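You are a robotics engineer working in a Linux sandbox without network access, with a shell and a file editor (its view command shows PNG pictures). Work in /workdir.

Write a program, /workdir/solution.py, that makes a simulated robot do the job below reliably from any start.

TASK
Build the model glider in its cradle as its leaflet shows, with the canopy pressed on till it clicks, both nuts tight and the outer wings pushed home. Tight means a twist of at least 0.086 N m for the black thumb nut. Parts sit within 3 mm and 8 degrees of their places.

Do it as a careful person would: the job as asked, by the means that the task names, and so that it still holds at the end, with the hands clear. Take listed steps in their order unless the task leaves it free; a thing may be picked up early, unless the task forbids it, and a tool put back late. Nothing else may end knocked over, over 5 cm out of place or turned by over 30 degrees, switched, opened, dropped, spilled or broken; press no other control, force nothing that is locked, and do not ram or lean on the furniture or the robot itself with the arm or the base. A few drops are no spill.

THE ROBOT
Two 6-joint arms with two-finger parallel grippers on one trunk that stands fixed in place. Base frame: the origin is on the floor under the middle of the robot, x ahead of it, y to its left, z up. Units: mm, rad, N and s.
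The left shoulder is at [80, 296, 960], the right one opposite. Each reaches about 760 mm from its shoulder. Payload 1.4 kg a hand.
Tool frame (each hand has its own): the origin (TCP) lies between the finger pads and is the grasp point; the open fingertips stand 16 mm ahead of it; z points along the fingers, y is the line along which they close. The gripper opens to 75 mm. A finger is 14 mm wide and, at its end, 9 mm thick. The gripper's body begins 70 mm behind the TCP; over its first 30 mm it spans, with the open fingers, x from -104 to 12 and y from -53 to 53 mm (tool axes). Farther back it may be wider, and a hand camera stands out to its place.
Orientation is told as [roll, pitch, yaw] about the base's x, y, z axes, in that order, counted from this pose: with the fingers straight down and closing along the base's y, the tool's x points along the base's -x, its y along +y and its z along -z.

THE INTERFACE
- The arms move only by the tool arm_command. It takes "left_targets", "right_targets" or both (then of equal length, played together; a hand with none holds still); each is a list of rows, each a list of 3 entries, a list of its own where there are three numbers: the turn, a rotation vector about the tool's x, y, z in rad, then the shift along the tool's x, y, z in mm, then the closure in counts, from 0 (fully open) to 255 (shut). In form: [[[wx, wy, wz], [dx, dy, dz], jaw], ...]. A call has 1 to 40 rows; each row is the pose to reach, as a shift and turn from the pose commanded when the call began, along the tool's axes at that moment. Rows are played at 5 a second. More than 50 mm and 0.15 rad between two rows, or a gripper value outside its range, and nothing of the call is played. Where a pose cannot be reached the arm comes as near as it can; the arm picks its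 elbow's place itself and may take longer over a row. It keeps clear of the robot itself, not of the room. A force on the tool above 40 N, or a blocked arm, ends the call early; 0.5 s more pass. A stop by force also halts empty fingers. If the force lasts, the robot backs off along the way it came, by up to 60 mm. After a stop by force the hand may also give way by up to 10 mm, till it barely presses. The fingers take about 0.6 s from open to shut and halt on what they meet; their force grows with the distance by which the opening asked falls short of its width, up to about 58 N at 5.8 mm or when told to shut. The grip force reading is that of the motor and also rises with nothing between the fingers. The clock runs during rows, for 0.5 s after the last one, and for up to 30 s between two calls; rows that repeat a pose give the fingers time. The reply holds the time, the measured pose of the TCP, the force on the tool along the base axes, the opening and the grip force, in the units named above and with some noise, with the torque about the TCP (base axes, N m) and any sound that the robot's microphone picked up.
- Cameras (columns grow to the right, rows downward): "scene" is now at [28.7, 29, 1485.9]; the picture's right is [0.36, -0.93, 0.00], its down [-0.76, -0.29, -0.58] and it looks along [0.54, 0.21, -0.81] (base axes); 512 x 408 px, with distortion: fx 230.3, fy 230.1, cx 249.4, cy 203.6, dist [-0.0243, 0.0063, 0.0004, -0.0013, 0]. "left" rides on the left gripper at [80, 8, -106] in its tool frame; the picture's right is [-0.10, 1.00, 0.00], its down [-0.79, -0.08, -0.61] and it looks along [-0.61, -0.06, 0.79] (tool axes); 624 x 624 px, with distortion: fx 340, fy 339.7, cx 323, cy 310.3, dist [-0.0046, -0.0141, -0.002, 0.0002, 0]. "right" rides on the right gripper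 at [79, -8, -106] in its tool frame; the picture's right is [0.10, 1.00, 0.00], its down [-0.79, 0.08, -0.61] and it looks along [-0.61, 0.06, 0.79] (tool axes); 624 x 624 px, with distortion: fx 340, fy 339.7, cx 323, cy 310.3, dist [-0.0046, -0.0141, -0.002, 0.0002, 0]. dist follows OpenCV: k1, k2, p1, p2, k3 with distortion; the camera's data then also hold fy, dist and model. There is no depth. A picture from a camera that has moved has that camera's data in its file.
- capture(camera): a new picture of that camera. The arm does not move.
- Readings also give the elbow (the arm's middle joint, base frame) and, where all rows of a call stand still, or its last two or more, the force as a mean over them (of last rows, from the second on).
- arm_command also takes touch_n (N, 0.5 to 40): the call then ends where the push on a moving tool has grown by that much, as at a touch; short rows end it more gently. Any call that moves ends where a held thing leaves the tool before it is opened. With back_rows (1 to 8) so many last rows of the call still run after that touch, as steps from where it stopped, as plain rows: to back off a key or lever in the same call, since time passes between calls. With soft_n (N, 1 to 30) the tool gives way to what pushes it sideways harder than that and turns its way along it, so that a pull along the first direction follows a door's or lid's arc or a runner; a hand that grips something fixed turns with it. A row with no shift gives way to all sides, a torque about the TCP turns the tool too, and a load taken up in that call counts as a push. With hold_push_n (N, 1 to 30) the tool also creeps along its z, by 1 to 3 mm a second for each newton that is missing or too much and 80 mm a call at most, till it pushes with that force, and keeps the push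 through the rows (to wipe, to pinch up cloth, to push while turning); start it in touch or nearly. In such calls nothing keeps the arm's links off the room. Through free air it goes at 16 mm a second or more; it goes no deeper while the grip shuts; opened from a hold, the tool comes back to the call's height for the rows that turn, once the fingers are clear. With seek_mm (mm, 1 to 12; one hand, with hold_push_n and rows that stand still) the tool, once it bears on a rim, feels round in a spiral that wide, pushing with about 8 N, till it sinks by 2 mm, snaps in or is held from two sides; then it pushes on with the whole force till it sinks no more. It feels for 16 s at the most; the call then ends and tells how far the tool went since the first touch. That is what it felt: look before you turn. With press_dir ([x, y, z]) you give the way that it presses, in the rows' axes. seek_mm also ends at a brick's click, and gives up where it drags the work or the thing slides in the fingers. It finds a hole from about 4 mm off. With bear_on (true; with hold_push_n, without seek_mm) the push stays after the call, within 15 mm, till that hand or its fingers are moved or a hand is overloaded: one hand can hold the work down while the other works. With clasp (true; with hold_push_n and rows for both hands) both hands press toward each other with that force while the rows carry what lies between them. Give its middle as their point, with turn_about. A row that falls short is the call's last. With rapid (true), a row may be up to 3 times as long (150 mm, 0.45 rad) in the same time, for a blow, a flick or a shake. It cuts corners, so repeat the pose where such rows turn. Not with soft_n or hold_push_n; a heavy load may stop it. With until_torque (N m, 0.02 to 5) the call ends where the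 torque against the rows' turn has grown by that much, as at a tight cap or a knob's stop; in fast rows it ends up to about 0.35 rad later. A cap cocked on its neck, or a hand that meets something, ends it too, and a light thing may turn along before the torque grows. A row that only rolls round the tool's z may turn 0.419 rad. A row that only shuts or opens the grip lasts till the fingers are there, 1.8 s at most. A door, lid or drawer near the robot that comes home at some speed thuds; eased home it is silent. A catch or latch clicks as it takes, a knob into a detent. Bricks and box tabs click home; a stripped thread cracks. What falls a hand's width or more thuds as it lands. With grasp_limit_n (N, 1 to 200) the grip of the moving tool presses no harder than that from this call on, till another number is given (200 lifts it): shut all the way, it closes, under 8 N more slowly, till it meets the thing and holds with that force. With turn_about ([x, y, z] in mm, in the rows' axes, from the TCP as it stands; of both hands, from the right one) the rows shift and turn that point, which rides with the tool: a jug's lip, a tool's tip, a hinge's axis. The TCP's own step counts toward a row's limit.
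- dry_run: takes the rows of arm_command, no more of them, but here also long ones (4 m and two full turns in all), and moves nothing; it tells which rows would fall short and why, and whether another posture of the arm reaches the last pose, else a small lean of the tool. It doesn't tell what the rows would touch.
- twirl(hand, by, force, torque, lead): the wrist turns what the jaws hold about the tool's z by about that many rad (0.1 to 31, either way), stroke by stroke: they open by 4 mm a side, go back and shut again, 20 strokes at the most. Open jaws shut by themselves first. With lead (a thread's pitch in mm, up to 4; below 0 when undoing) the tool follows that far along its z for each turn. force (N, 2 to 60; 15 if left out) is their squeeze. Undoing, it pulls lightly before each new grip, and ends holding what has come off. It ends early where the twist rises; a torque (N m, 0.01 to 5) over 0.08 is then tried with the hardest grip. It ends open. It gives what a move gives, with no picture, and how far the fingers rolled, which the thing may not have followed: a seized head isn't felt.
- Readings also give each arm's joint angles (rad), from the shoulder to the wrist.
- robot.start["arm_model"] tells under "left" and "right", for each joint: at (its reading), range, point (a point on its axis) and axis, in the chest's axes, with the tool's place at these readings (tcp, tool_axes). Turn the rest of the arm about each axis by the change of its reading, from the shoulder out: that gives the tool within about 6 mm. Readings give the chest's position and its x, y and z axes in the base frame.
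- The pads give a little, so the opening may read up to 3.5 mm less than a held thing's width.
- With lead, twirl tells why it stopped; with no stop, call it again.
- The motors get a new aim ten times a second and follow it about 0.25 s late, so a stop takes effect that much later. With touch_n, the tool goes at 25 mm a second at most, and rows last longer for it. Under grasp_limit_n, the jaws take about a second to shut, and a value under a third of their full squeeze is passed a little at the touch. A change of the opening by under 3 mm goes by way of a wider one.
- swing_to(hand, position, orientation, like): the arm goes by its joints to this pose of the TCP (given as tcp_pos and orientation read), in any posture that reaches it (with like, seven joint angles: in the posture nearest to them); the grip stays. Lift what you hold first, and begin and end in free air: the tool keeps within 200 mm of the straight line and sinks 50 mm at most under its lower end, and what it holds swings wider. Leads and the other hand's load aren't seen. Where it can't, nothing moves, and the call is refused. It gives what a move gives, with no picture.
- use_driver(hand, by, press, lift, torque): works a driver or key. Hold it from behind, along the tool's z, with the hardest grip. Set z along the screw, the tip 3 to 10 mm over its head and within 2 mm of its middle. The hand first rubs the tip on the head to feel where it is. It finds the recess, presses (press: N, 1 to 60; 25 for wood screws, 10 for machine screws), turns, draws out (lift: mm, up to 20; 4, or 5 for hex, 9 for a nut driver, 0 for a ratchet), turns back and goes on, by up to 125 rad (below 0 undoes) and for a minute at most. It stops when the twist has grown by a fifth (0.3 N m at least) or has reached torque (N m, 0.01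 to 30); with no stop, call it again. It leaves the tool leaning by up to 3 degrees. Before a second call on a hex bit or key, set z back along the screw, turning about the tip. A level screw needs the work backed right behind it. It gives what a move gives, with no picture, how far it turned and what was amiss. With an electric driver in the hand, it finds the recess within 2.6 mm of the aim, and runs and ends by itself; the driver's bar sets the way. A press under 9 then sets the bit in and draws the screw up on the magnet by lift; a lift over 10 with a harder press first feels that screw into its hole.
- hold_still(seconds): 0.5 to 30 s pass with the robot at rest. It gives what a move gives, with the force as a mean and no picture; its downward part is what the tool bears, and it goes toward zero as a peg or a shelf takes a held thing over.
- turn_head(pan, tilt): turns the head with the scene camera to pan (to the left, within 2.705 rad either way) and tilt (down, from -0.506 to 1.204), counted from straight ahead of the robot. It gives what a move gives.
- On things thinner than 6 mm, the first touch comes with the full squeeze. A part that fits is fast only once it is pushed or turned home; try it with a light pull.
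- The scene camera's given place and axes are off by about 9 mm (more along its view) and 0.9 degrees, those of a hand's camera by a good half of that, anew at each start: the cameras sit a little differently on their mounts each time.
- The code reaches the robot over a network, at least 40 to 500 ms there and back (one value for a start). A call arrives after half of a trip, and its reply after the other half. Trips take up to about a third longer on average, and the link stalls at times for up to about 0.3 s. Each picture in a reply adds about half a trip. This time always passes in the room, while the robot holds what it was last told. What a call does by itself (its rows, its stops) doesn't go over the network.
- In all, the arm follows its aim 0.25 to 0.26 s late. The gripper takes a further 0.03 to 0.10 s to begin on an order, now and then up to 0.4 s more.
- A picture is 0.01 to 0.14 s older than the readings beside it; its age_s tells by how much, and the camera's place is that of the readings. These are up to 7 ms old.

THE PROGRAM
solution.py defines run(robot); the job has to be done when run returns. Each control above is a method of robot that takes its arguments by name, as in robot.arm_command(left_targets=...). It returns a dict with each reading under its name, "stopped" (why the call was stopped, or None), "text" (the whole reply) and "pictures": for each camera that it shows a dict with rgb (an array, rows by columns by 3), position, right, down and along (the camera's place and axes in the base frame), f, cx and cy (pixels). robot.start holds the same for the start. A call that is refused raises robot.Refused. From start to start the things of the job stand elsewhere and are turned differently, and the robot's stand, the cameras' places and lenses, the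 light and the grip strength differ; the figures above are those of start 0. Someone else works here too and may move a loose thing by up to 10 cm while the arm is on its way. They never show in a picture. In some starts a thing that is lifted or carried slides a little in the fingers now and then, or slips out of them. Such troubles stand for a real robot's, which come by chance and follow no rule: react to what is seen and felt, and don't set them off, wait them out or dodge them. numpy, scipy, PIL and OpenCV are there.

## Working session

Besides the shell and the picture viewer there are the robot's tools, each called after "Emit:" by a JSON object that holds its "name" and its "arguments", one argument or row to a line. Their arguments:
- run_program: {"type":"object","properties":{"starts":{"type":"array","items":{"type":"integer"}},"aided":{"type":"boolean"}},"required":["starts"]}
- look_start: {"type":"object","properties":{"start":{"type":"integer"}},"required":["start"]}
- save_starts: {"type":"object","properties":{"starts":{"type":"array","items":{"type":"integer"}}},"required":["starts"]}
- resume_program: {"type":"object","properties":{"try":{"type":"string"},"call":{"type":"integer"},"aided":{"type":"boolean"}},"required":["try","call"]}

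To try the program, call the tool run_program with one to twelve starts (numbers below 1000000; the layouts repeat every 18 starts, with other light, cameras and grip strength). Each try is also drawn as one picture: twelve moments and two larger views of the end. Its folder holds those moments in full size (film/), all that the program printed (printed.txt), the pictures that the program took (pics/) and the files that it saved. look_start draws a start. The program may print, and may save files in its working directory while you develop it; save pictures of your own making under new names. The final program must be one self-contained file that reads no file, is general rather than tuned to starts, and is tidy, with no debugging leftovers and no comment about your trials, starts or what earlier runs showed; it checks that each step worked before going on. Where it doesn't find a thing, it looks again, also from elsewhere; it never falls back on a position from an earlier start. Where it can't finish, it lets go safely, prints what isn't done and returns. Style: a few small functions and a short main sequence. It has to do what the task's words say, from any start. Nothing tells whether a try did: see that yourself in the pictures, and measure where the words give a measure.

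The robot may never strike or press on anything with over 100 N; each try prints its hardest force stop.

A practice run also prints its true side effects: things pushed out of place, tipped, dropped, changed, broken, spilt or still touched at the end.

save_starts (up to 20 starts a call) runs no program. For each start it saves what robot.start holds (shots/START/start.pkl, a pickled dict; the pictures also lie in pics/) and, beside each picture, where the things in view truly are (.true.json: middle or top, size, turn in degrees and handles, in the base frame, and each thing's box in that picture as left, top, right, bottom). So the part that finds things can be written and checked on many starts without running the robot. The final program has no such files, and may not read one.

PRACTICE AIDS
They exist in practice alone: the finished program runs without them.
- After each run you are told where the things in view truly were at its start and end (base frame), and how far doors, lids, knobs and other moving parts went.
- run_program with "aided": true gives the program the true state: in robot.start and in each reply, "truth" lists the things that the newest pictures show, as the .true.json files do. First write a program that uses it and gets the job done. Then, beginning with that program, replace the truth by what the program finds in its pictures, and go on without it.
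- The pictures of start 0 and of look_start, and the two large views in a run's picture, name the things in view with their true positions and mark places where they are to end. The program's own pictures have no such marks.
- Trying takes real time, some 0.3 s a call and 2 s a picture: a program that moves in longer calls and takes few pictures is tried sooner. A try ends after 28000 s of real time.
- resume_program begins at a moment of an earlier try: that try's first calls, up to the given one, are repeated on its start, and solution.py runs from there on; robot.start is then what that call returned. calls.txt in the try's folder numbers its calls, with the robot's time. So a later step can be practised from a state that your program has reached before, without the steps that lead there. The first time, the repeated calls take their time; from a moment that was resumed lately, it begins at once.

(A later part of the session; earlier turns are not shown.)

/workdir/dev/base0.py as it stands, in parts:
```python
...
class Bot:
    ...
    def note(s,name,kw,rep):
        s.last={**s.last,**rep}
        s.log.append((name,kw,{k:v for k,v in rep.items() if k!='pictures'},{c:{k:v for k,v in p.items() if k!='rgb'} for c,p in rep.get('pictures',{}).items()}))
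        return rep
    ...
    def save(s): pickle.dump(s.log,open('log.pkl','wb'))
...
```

View /tmp/m1.png

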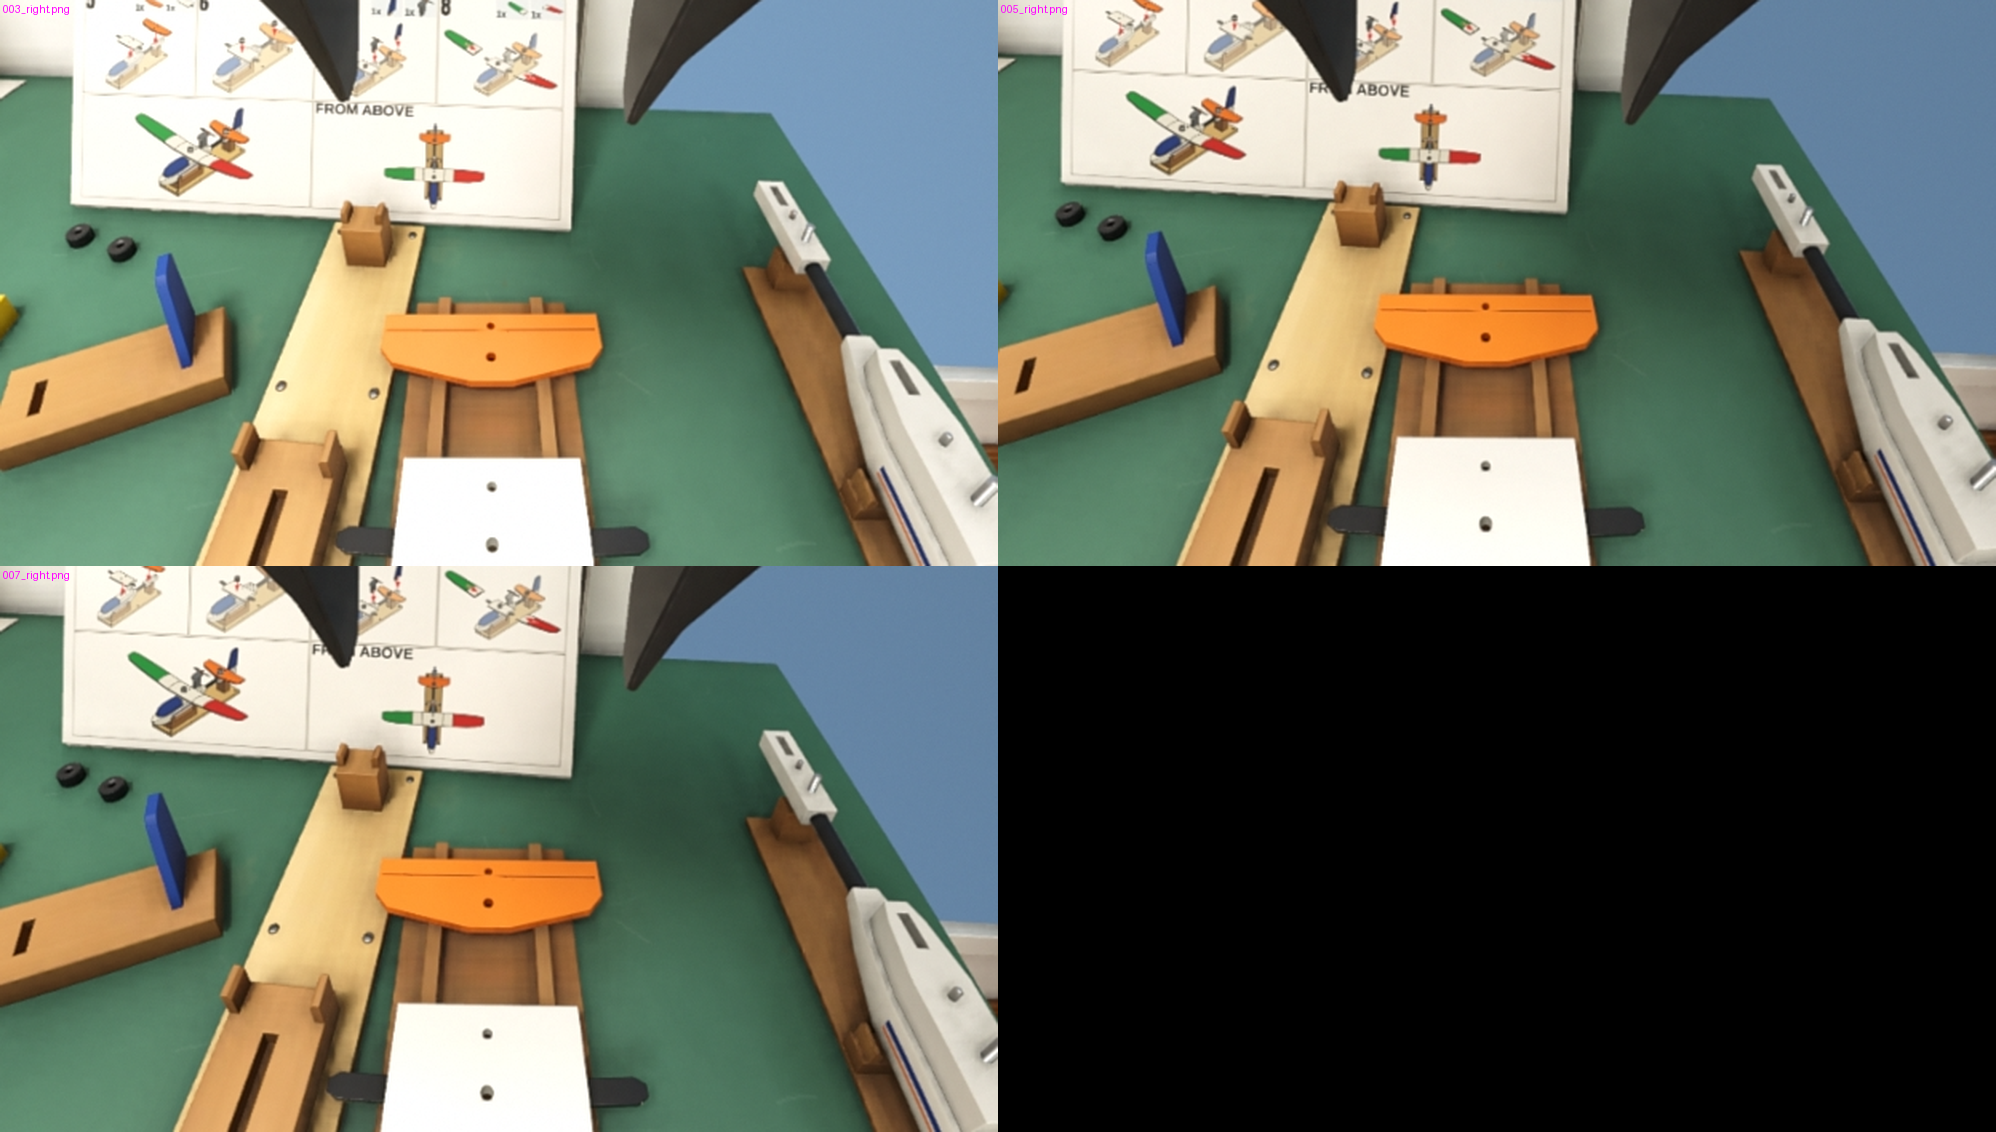

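View /tmp/m2.png

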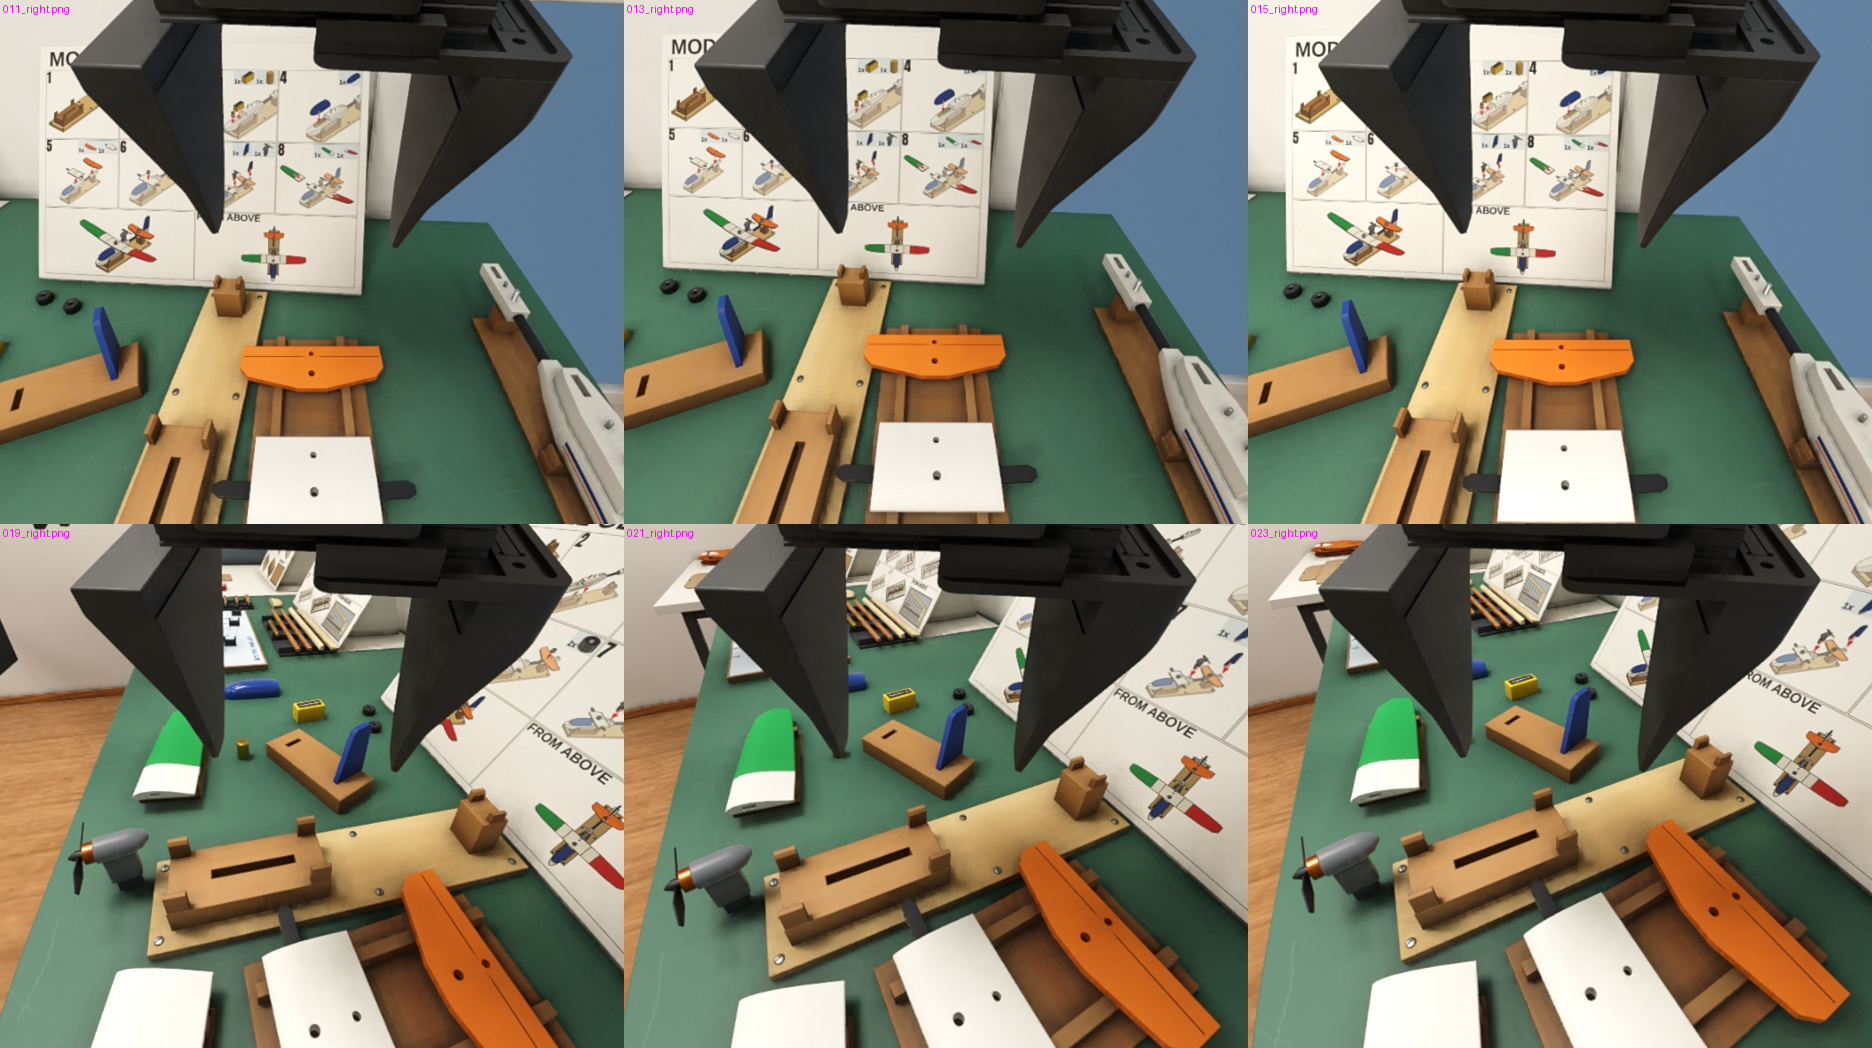

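View /tmp/m3.png

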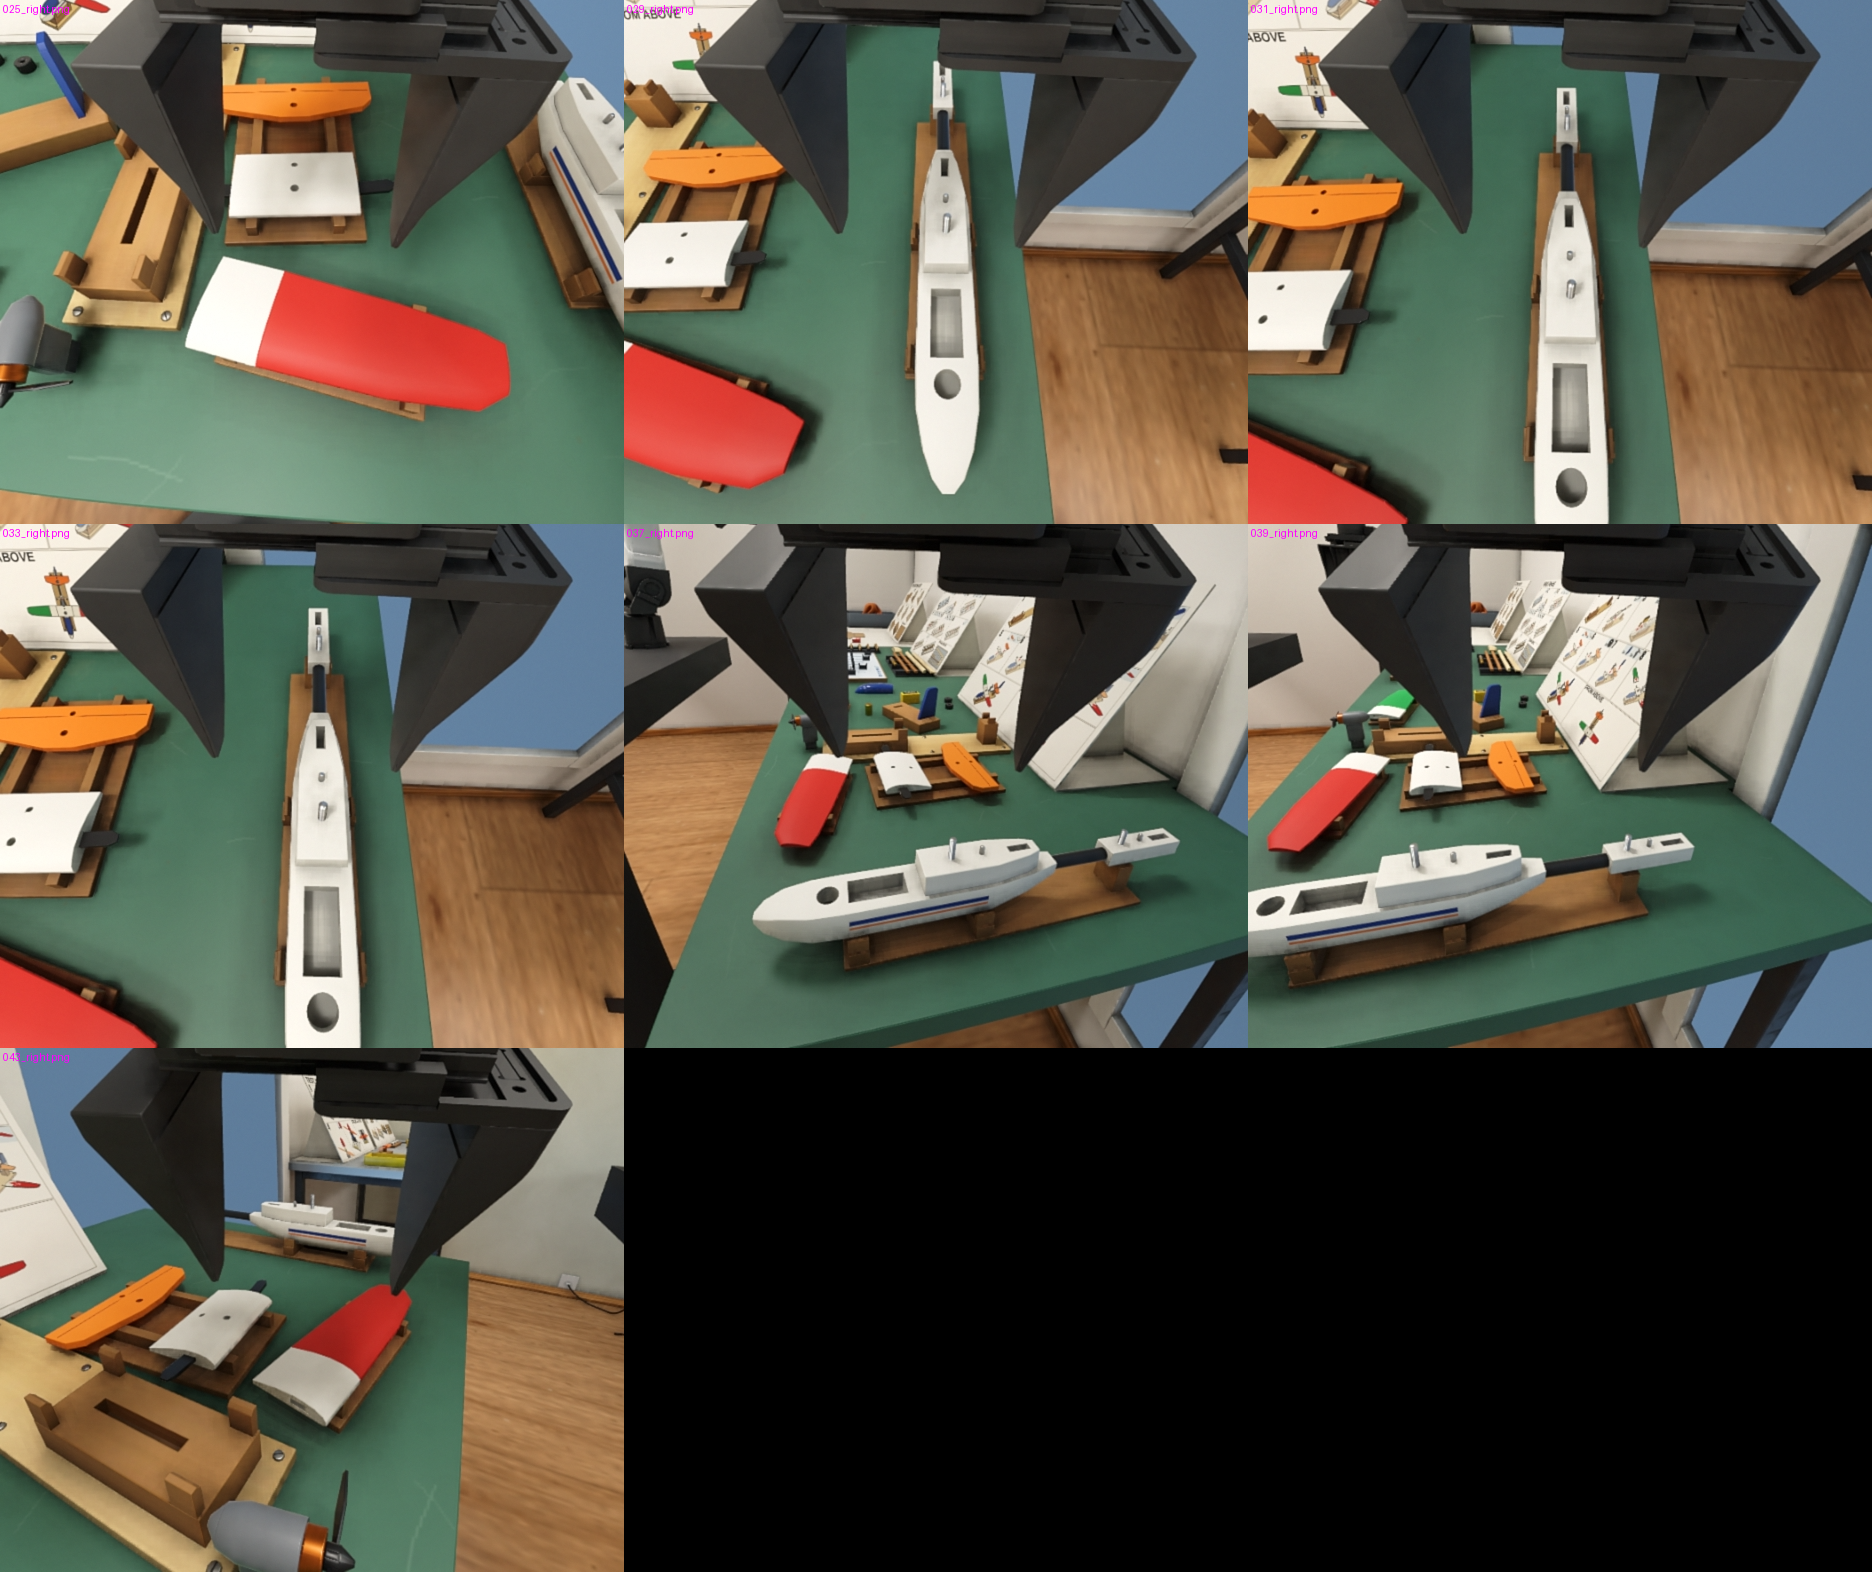

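View /tmp/m4.png

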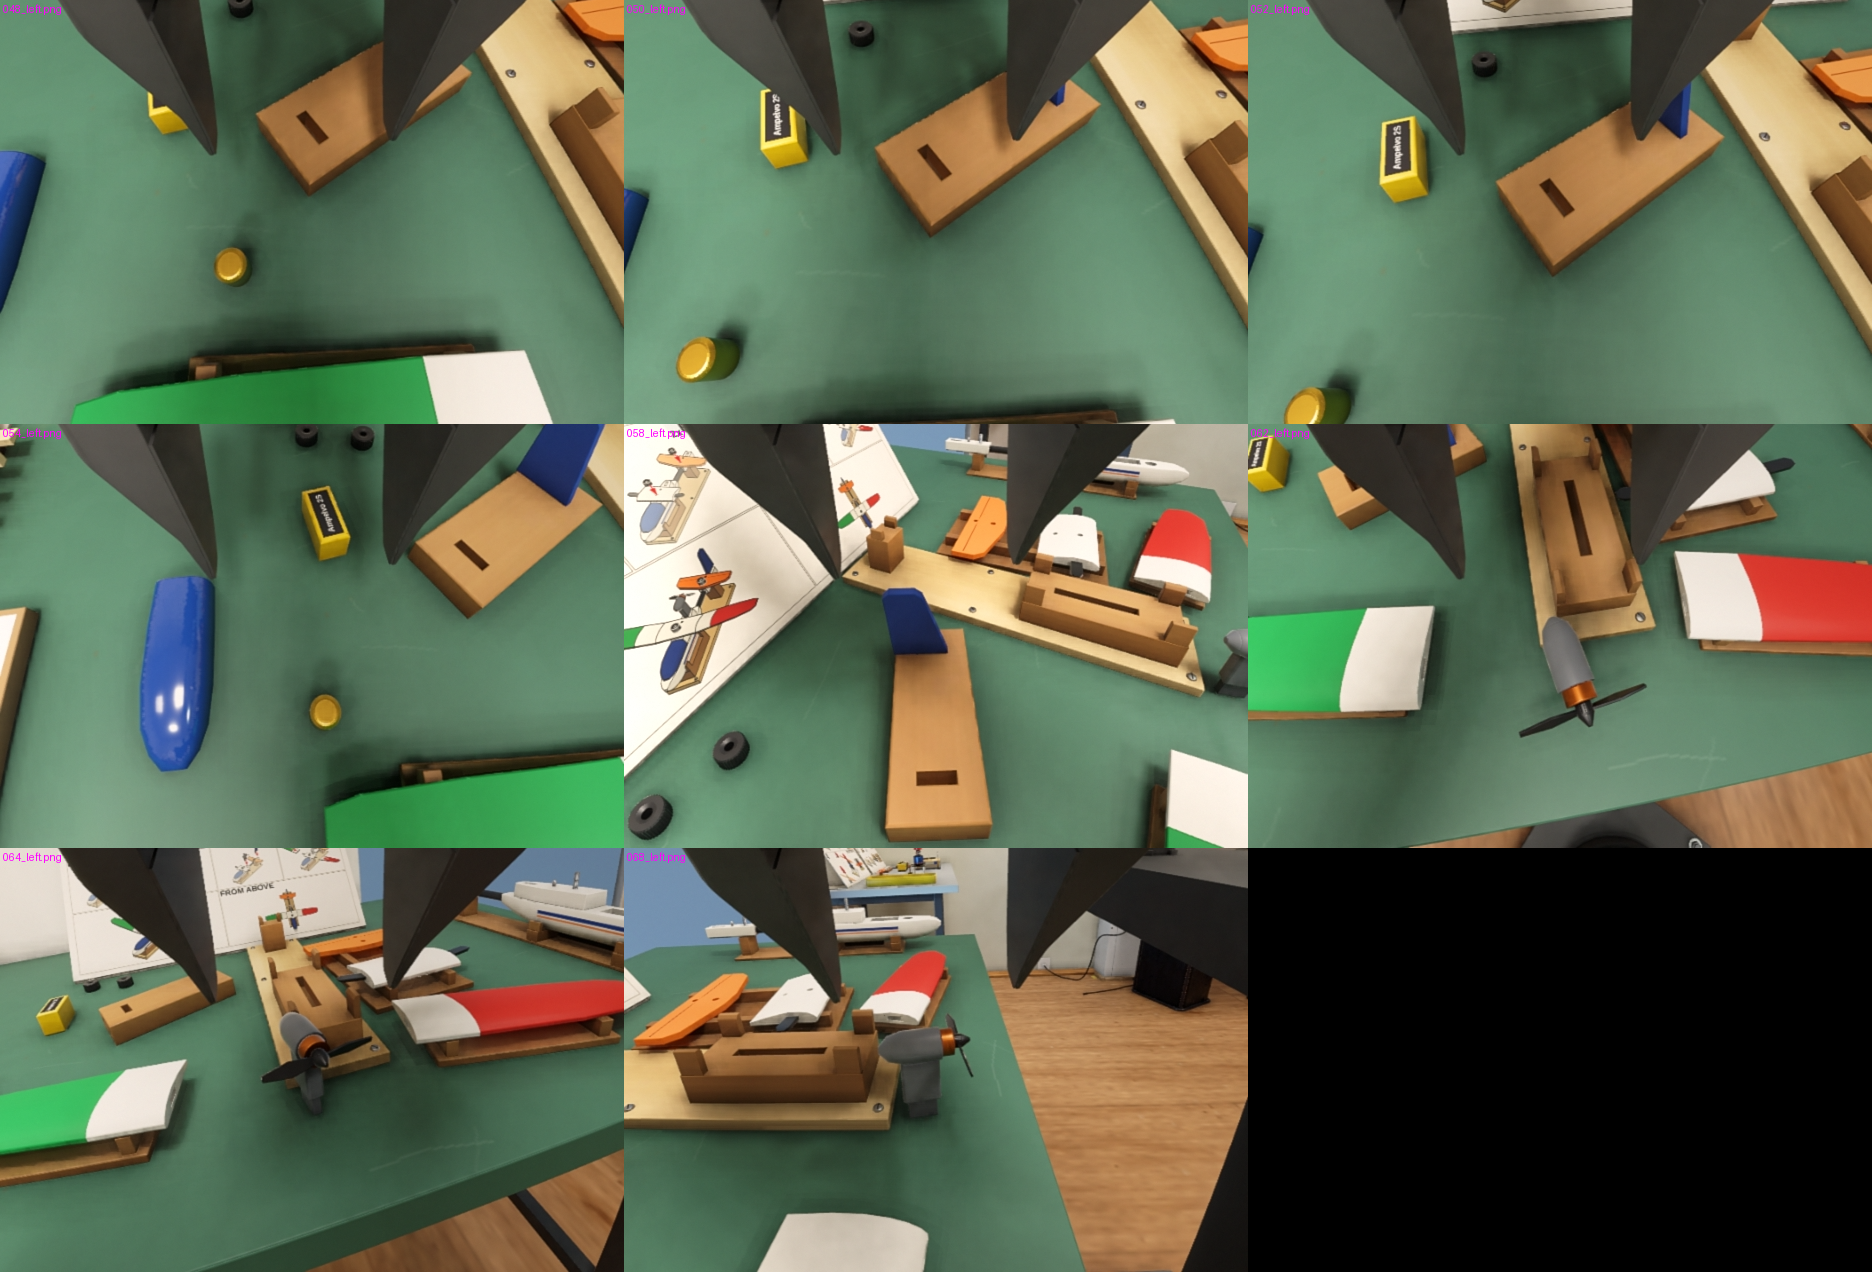

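```bash
cd /workdir; cat > dev/kin0.py <<'EOF'
import numpy as np, pickle
from scipy.spatial.transform import Rotation as Rot
R0=np.diag([-1.,1,-1])
def ori2R(o): return Rot.from_euler('xyz',o).as_matrix()@R0
def poe(m,q):
    R=np.eye(3);p=np.zeros(3)
    for a,ax,pt,qq in zip(m['at'],m['axis'],m['point'],q):
        ax=np.array(ax);pt=np.array(pt)
        Q=Rot.from_rotvec(ax*(qq-a)).as_matrix()
        p=p+R@(pt-Q@pt);R=R@Q
    return p+R@np.array(m['tcp']),R@np.array(m['tool_axes']).T
EOF
python3 - <<'EOF'
import sys; sys.path.insert(0,'/workdir/dev')
from kin0 import *
np.set_printoptions(precision=2,suppress=True,linewidth=160)
for s in (0,7,3):
  st=pickle.load(open(f'/workdir/shots/{s}/start.pkl','rb'))
  for h in ('left','right'):
    m=st['arm_model'][h]
    q=[0,0,0,np.pi/2,np.pi/2,np.pi/2,0]
    R=np.eye(3);p=np.zeros(3);out=[]
    for a,ax,pt,qq in zip(m['at'],m['axis'],m['point'],q):
        ax=np.array(ax);pt=np.array(pt)
        out.append((p+R@pt,R@ax))
        Q=Rot.from_rotvec(ax*(qq-a)).as_matrix()
        p=p+R@(pt-Q@pt);R=R@Q
    print(s,h,[o[0] for o in out],poe(m,q)[0]); 
    if s==0: print([o[1] for o in out],poe(m,q)[1])
st=pickle.load(open(f'/workdir/shots/7/start.pkl','rb'))
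log=pickle.load(open('/workdir/runs/004_start7/log.pkl','rb'))
for n,kw,r,pics in log[::4]:
    if n=='arm_command':
        h='left' if 'left_targets' in kw else 'right'
        p,R=poe(st['arm_model'][h],r[h+'_joint angles'])
        print(h,np.array(r[h+'_joint angles']),p+[0,0,960]-r[h+'_tcp_pos'],np.degrees(Rot.from_matrix(R.T@ori2R(r[h+'_orientation'])).as_rotvec()))
print([l for l in log[1][2]['text'].split('\n') if not l.startswith(('left_','right_','chest','head'))])
print([l for l in log[3][2]['text'].split('\n') if not l.startswith(('left_','right_','chest','head'))])
print(log[1][2].keys())
EOF
```

```text
0 left [array([ 60. , 300. , -40.9]), array([ 79.98, 299.94,  -0.  ]), array([ 79.98, 299.94,  -0.  ]), array([ 79.94, 299.96, 264.02]), array([324.99, 300.  , 324.05]), array([364.47, 299.98, 250.07]), array([324.99, 299.98, 214.75])] [281.03 299.97  83.7 ]
[array([ 0.,  0., -1.]), array([-0.,  1.,  0.]), array([0., 0., 0.]), array([-0.,  1.,  0.]), array([-0.,  1.,  0.]), array([1., 0., 0.]), array([ 0., -0.,  1.])] [[-1. -0. -0.]
 [-0.  1.  0.]
 [-0.  0. -1.]]
0 right [array([  60. , -300. ,  -40.9]), array([  80.02, -299.96,    0.  ]), array([  80.02, -299.96,    0.  ]), array([  80.01, -300.01,  263.98]), array([ 324.98, -299.93,  323.96]), array([ 364.46, -300.  ,  249.96]), array([ 324.99, -300.03,  214.66])] [ 281.05 -300.01   83.7 ]
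[array([0., 0., 1.]), array([0., 1., 0.]), array([0., 0., 0.]), array([ 0.,  1., -0.]), array([0., 1., 0.]), array([-1.,  0., -0.]), array([ 0., -0., -1.])] [[-1.  0.  0.]
 [ 0.  1. -0.]
 [-0. -0. -1.]]
7 left [array([ 60. , 300. , -40.9]), array([ 80.02, 300.01,   0.  ]), array([ 80.02, 300.01,   0.  ]), array([ 80.06, 299.98, 263.98]), array([324.96, 299.95, 323.95]), array([364.49, 299.94, 249.96]), array([325.03, 299.99, 214.64])] [280.96 299.93  83.62]
7 right [array([  60. , -300. ,  -40.9]), array([  79.98, -299.99,    0.  ]), array([  79.98, -299.99,    0.  ]), array([  80.04, -299.95,  264.06]), array([ 325.  , -299.94,  324.  ]), array([ 364.51, -299.94,  249.95]), array([ 325.04, -299.99,  214.7 ])] [ 281.   -300.01   83.65]
3 left [array([ 60. , 300. , -40.9]), array([ 80.01, 300.  ,   0.  ]), array([ 80.01, 300.  ,   0.  ]), array([ 80.03, 299.99, 263.99]), array([324.98, 300.05, 323.98]), array([364.54, 299.99, 249.99]), array([325.  , 299.98, 214.68])] [280.95 299.97  83.68]
3 right [array([  60. , -300. ,  -40.9]), array([  79.96, -299.95,    0.  ]), array([  79.96, -299.95,    0.  ]), array([  80.02, -299.99,  264.07]), array([ 324.97, -299.95,  324.02]), array([ 364.48, -299.92,  250.04]), array([ 325.01, -299.97,  214.72])] [ 281.05 -300.07   83.67]
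right [0.52 0.64 0.   0.89 1.35 1.71 0.5 ] [-0.    0.18 -0.38] [ 0.06  0.05 -0.  ]
right [0.5  1.02 0.   0.33 1.53 1.71 0.45] [-0.21 -0.06 -0.27] [ 0.04 -0.05  0.12]
right [0.5  1.03 0.   0.29 1.53 1.7  0.45] [ 0.36 -0.    0.15] [ 0.06  0.11 -0.09]
right [0.08 0.81 0.   1.1  1.31 1.57 0.07] [ 0.23  0.24 -0.28] [ 0.02  0.08 -0.02]
right [0.07 1.1  0.   0.59 1.53 1.57 0.07] [0.23 0.8  0.03] [ 0.07  0.14 -0.01]
right [0.82 0.82 0.   1.12 1.42 2.02 2.04] [0.31 0.22 0.18] [ 0.15 -0.01  0.  ]
left [0.21 1.31 0.   0.42 1.45 1.56 0.21] [-0.49  0.35 -0.85] [ 0.   -0.1   0.01]
left [0.21 1.32 0.   0.37 1.39 1.56 0.21] [-0.21 -0.28  0.3 ] [ 0.02  0.02 -0.1 ]
left [0.16 0.86 0.   0.85 1.51 1.56 0.15] [ 0.2  -0.16 -0.2 ] [ 0.02  0.06 -0.03]
left [0.56 0.93 0.   1.06 1.24 1.52 0.56] [-0.18 -0.62  0.11] [-0.    0.04 -0.11]
left [0.37 0.52 0.   1.27 1.34 1.58 0.37] [-0.05 -0.19  0.14] [-0.03 -0.04  0.  ]
['time: 2.5', 'right hand out of reach, approached as far as the arm can: row 2 (row 2: joint 4 at its end (1 is at the shoulder); short by 26.0 mm and 0.017 rad)', "right joints allow a turn about the tool's z of: [1.571, -0.175]"]
['time: 3.3', 'right hand out of reach, approached as far as the arm can: row 1 (row 1: joint 4 at its end (1 is at the shoulder); short by 38.0 mm and 0.017 rad)', "right joints allow a turn about the tool's z of: [1.571, -0.175]"]
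dict_keys(['stopped', 'text', 'time', 'left_tcp_pos', 'left_orientation', 'left_wrist_force', 'left_ft_torque', 'left_width', 'left_grasp_force', 'left_joint angles', 'left_elbow', 'right_tcp_pos', 'right_orientation', 'right_wrist_force', 'right_ft_torque', 'right_width', 'right_grasp_force', 'right_joint angles', 'right_elbow', 'right hand out of reach, approached as far as the arm can', "right joints allow a turn about the tool's z of", 'chest position', 'chest axes', 'head pan, tilt'])
```

```bash
cd /workdir; cat > dev/kin.py <<'EOF'
import numpy as np
from scipy.spatial.transform import Rotation as Rot
R0=np.diag([-1.,1,-1])
SIDE={'left':1,'right':-1}
def rx(a): c,s=np.cos(a),np.sin(a); return np.array([[1,0,0],[0,c,-s],[0,s,c]])
def ry(a): c,s=np.cos(a),np.sin(a); return np.array([[c,0,s],[0,1,0],[-s,0,c]])
def rz(a): c,s=np.cos(a),np.sin(a); return np.array([[c,-s,0],[s,c,0],[0,0,1]])
def pose(p=(0,0,0),R=np.eye(3)):
    T=np.eye(4);T[:3,:3]=R;T[:3,3]=p;return T
def inv(T): return pose(-T[:3,:3].T@T[:3,3],T[:3,:3].T)
def ori2R(o): return Rot.from_euler('xyz',o).as_matrix()@R0
def R2ori(R): return Rot.from_matrix(R@R0).as_euler('xyz')
def rotvec(R): return Rot.from_matrix(R).as_rotvec()
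def rotm(w): return Rot.from_rotvec(w).as_matrix()
def joints(h,q):
    s=SIDE[h]; return np.array([-s*q[0],q[1],q[3],q[4],s*(q[5]-np.pi/2),s*q[6]])
L1,L2,A2,L3=264.,np.hypot(245,60),np.arctan2(60,245),74.
TOOL=np.array([44,0,166.35])
def fk(h,j):
    a=j[1]+j[2]-A2; c=j[1]+j[2]+j[3]
    w=np.array([20+L1*np.sin(j[1])+L2*np.sin(a)+L3*np.sin(c),0,L1*np.cos(j[1])+L2*np.cos(a)+L3*np.cos(c)])
    R=rz(j[0])@ry(c-np.pi)@rx(j[4])@rz(j[5])@R0
    return pose(np.array([60,300*SIDE[h],960])+rz(j[0])@w+R@TOOL,R)
LO=np.array([-2.5,-1.5,0.40,-1.536,-1.536,-2.059]);HI=np.array([2.5,2.059,3.05,1.536,1.536,2.059])
def ik(h,T):
    w=T[:3,3]-T[:3,:3]@TOOL-[60,300*SIDE[h],960]
    a1=np.arctan2(w[1],w[0])
    M=rz(-a1)@T[:3,:3]@R0
    p=np.arctan2(M[0,2],M[2,2]); b=np.arcsin(np.clip(-M[1,2],-1,1)); g=np.arctan2(M[1,0],M[1,1])
    c=p+np.pi
    r=np.hypot(w[0],w[1])-20-L3*np.sin(c); z=w[2]-L3*np.cos(c)
    k=(r*r+z*z-L1*L1-L2*L2)/(2*L1*L2)
    e=np.arccos(np.clip(k,-1,1))
    if k>1: e=-(k-1)*5
    q2=np.arctan2(r,z)-np.arctan2(L2*np.sin(e),L1+L2*np.cos(e))
    q3=e+A2
    return np.array([a1,q2,q3,c-q2-q3,b,g])
def margin(j): return min((j-LO).min(),(HI-j).min())
EOF
python3 - <<'EOF'
import sys,pickle; sys.path.insert(0,'/workdir/dev')
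from kin import *
np.set_printoptions(precision=3,suppress=True,linewidth=160)
log=pickle.load(open('/workdir/runs/004_start7/log.pkl','rb'))
for n,kw,r,pics in log[::9]:
    if n=='arm_command':
        h='left' if 'left_targets' in kw else 'right'
        j=joints(h,r[h+'_joint angles']);T=fk(h,j)
        print(h,T[:3,3]-r[h+'_tcp_pos'],R2ori(T[:3,:3])-r[h+'_orientation'],ik(h,T)-j)
# min tilt about tool y (y horizontal), by yaw relative to radial
for z in (750,800,830,880):
  print('z',z)
  for d in (450,500,550,600,640,680):
    row=[]
    for yaw in (0,15,30,45,60,75,90,110):
        best=None
        for t in range(0,90):
            T=pose([60+d,300,z],rz(np.radians(yaw))@ry(-np.radians(t))@R0)
            if margin(ik('left',T))>0.02: best=t;break
        row.append(best)
    print('  d',d,row)
EOF
python3 - <<'EOF'
import sys,pickle,cv2,numpy as np
from PIL import Image
# top-down of scene pictures
ims=[]
for s in range(18):
    p=pickle.load(open(f'/workdir/shots/{s}/start.pkl','rb'))['pictures']['scene']
    xs=np.arange(800,200,-2.);ys=np.arange(560,-460,-2.)
    X,Y=np.meshgrid(xs,ys,indexing='ij');P=np.stack([X,Y,np.full_like(X,748)],-1).reshape(-1,3)
    Rm=np.array([p['right'],p['down'],p['along']]);c=(P-p['position'])@Rm.T
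    uv,_=cv2.projectPoints(c,np.zeros(3),np.zeros(3),np.array([[p['f'],0,p['cx']],[0,p['fy'],p['cy']],[0,0,1]]),np.array(p['dist']))
    uv=uv.reshape(*X.shape,2).astype('f4')
    im=cv2.remap(p['rgb'],uv[...,0],uv[...,1],cv2.INTER_CUBIC)
    for x in range(300,800,100): im[(800-x)//2,::4]=255
    for y in range(-400,560,100): im[::4,(560-y)//2]=255 if y else (255,0,0)
    cv2.putText(im,str(s),(3,15),0,0.6,(255,0,255),2)
    ims.append(im)
M=np.vstack([np.hstack(ims[i*3:i*3+3]) for i in range(6)])
Image.fromarray(M).save('/tmp/m1.png')
EOF
```

```text
right [-0.004  0.159 -0.339] [ 0.001 -0.001 -0.   ] [ 0.  0. -0.  0. -0.  0.]
right [0.34  0.154 0.228] [0.003 0.    0.   ] [ 0.  0.  0. -0.  0.  0.]
left [-0.066 -0.198 -0.079] [-0.     0.001 -0.001] [ 0.  0.  0. -0. -0.  0.]
z 750
  d 450 [0, 0, 0, 0, 0, 0, 0, 0]
  d 500 [3, 3, 2, 0, 0, 0, 0, 0]
  d 550 [15, 15, 15, 16, 19, 29, None, None]
  d 600 [27, 27, 29, 34, 46, None, None, None]
  d 640 [37, 38, 41, 49, 73, None, None, None]
  d 680 [48, 49, 54, 68, None, None, None, None]
z 800
  d 450 [0, 0, 0, 0, 0, 0, 0, 0]
  d 500 [4, 4, 3, 2, 0, 0, 0, 0]
  d 550 [16, 16, 17, 18, 22, 37, None, None]
  d 600 [28, 28, 30, 35, 48, None, None, None]
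  d 640 [37, 38, 42, 50, 71, None, None, None]
  d 680 [48, 49, 54, 66, None, None, None, None]
z 830
  d 450 [0, 0, 0, 0, 0, 0, 0, 0]
  d 500 [6, 6, 5, 4, 1, 0, 0, 0]
  d 550 [18, 18, 19, 20, 25, 47, None, None]
  d 600 [29, 30, 32, 37, 50, None, None, None]
  d 640 [38, 39, 43, 51, 71, None, None, None]
  d 680 [49, 50, 55, 67, None, None, None, None]
z 880
  d 450 [0, 0, 0, 0, 0, 0, 0, 0]
  d 500 [9, 9, 9, 8, 8, 5, 0, 0]
  d 550 [21, 21, 22, 25, 31, None, None, None]
  d 600 [32, 33, 35, 41, 56, None, None, None]
  d 640 [41, 42, 46, 54, 73, None, None, None]
  d 680 [51, 52, 57, 68, None, None, None, None]
```

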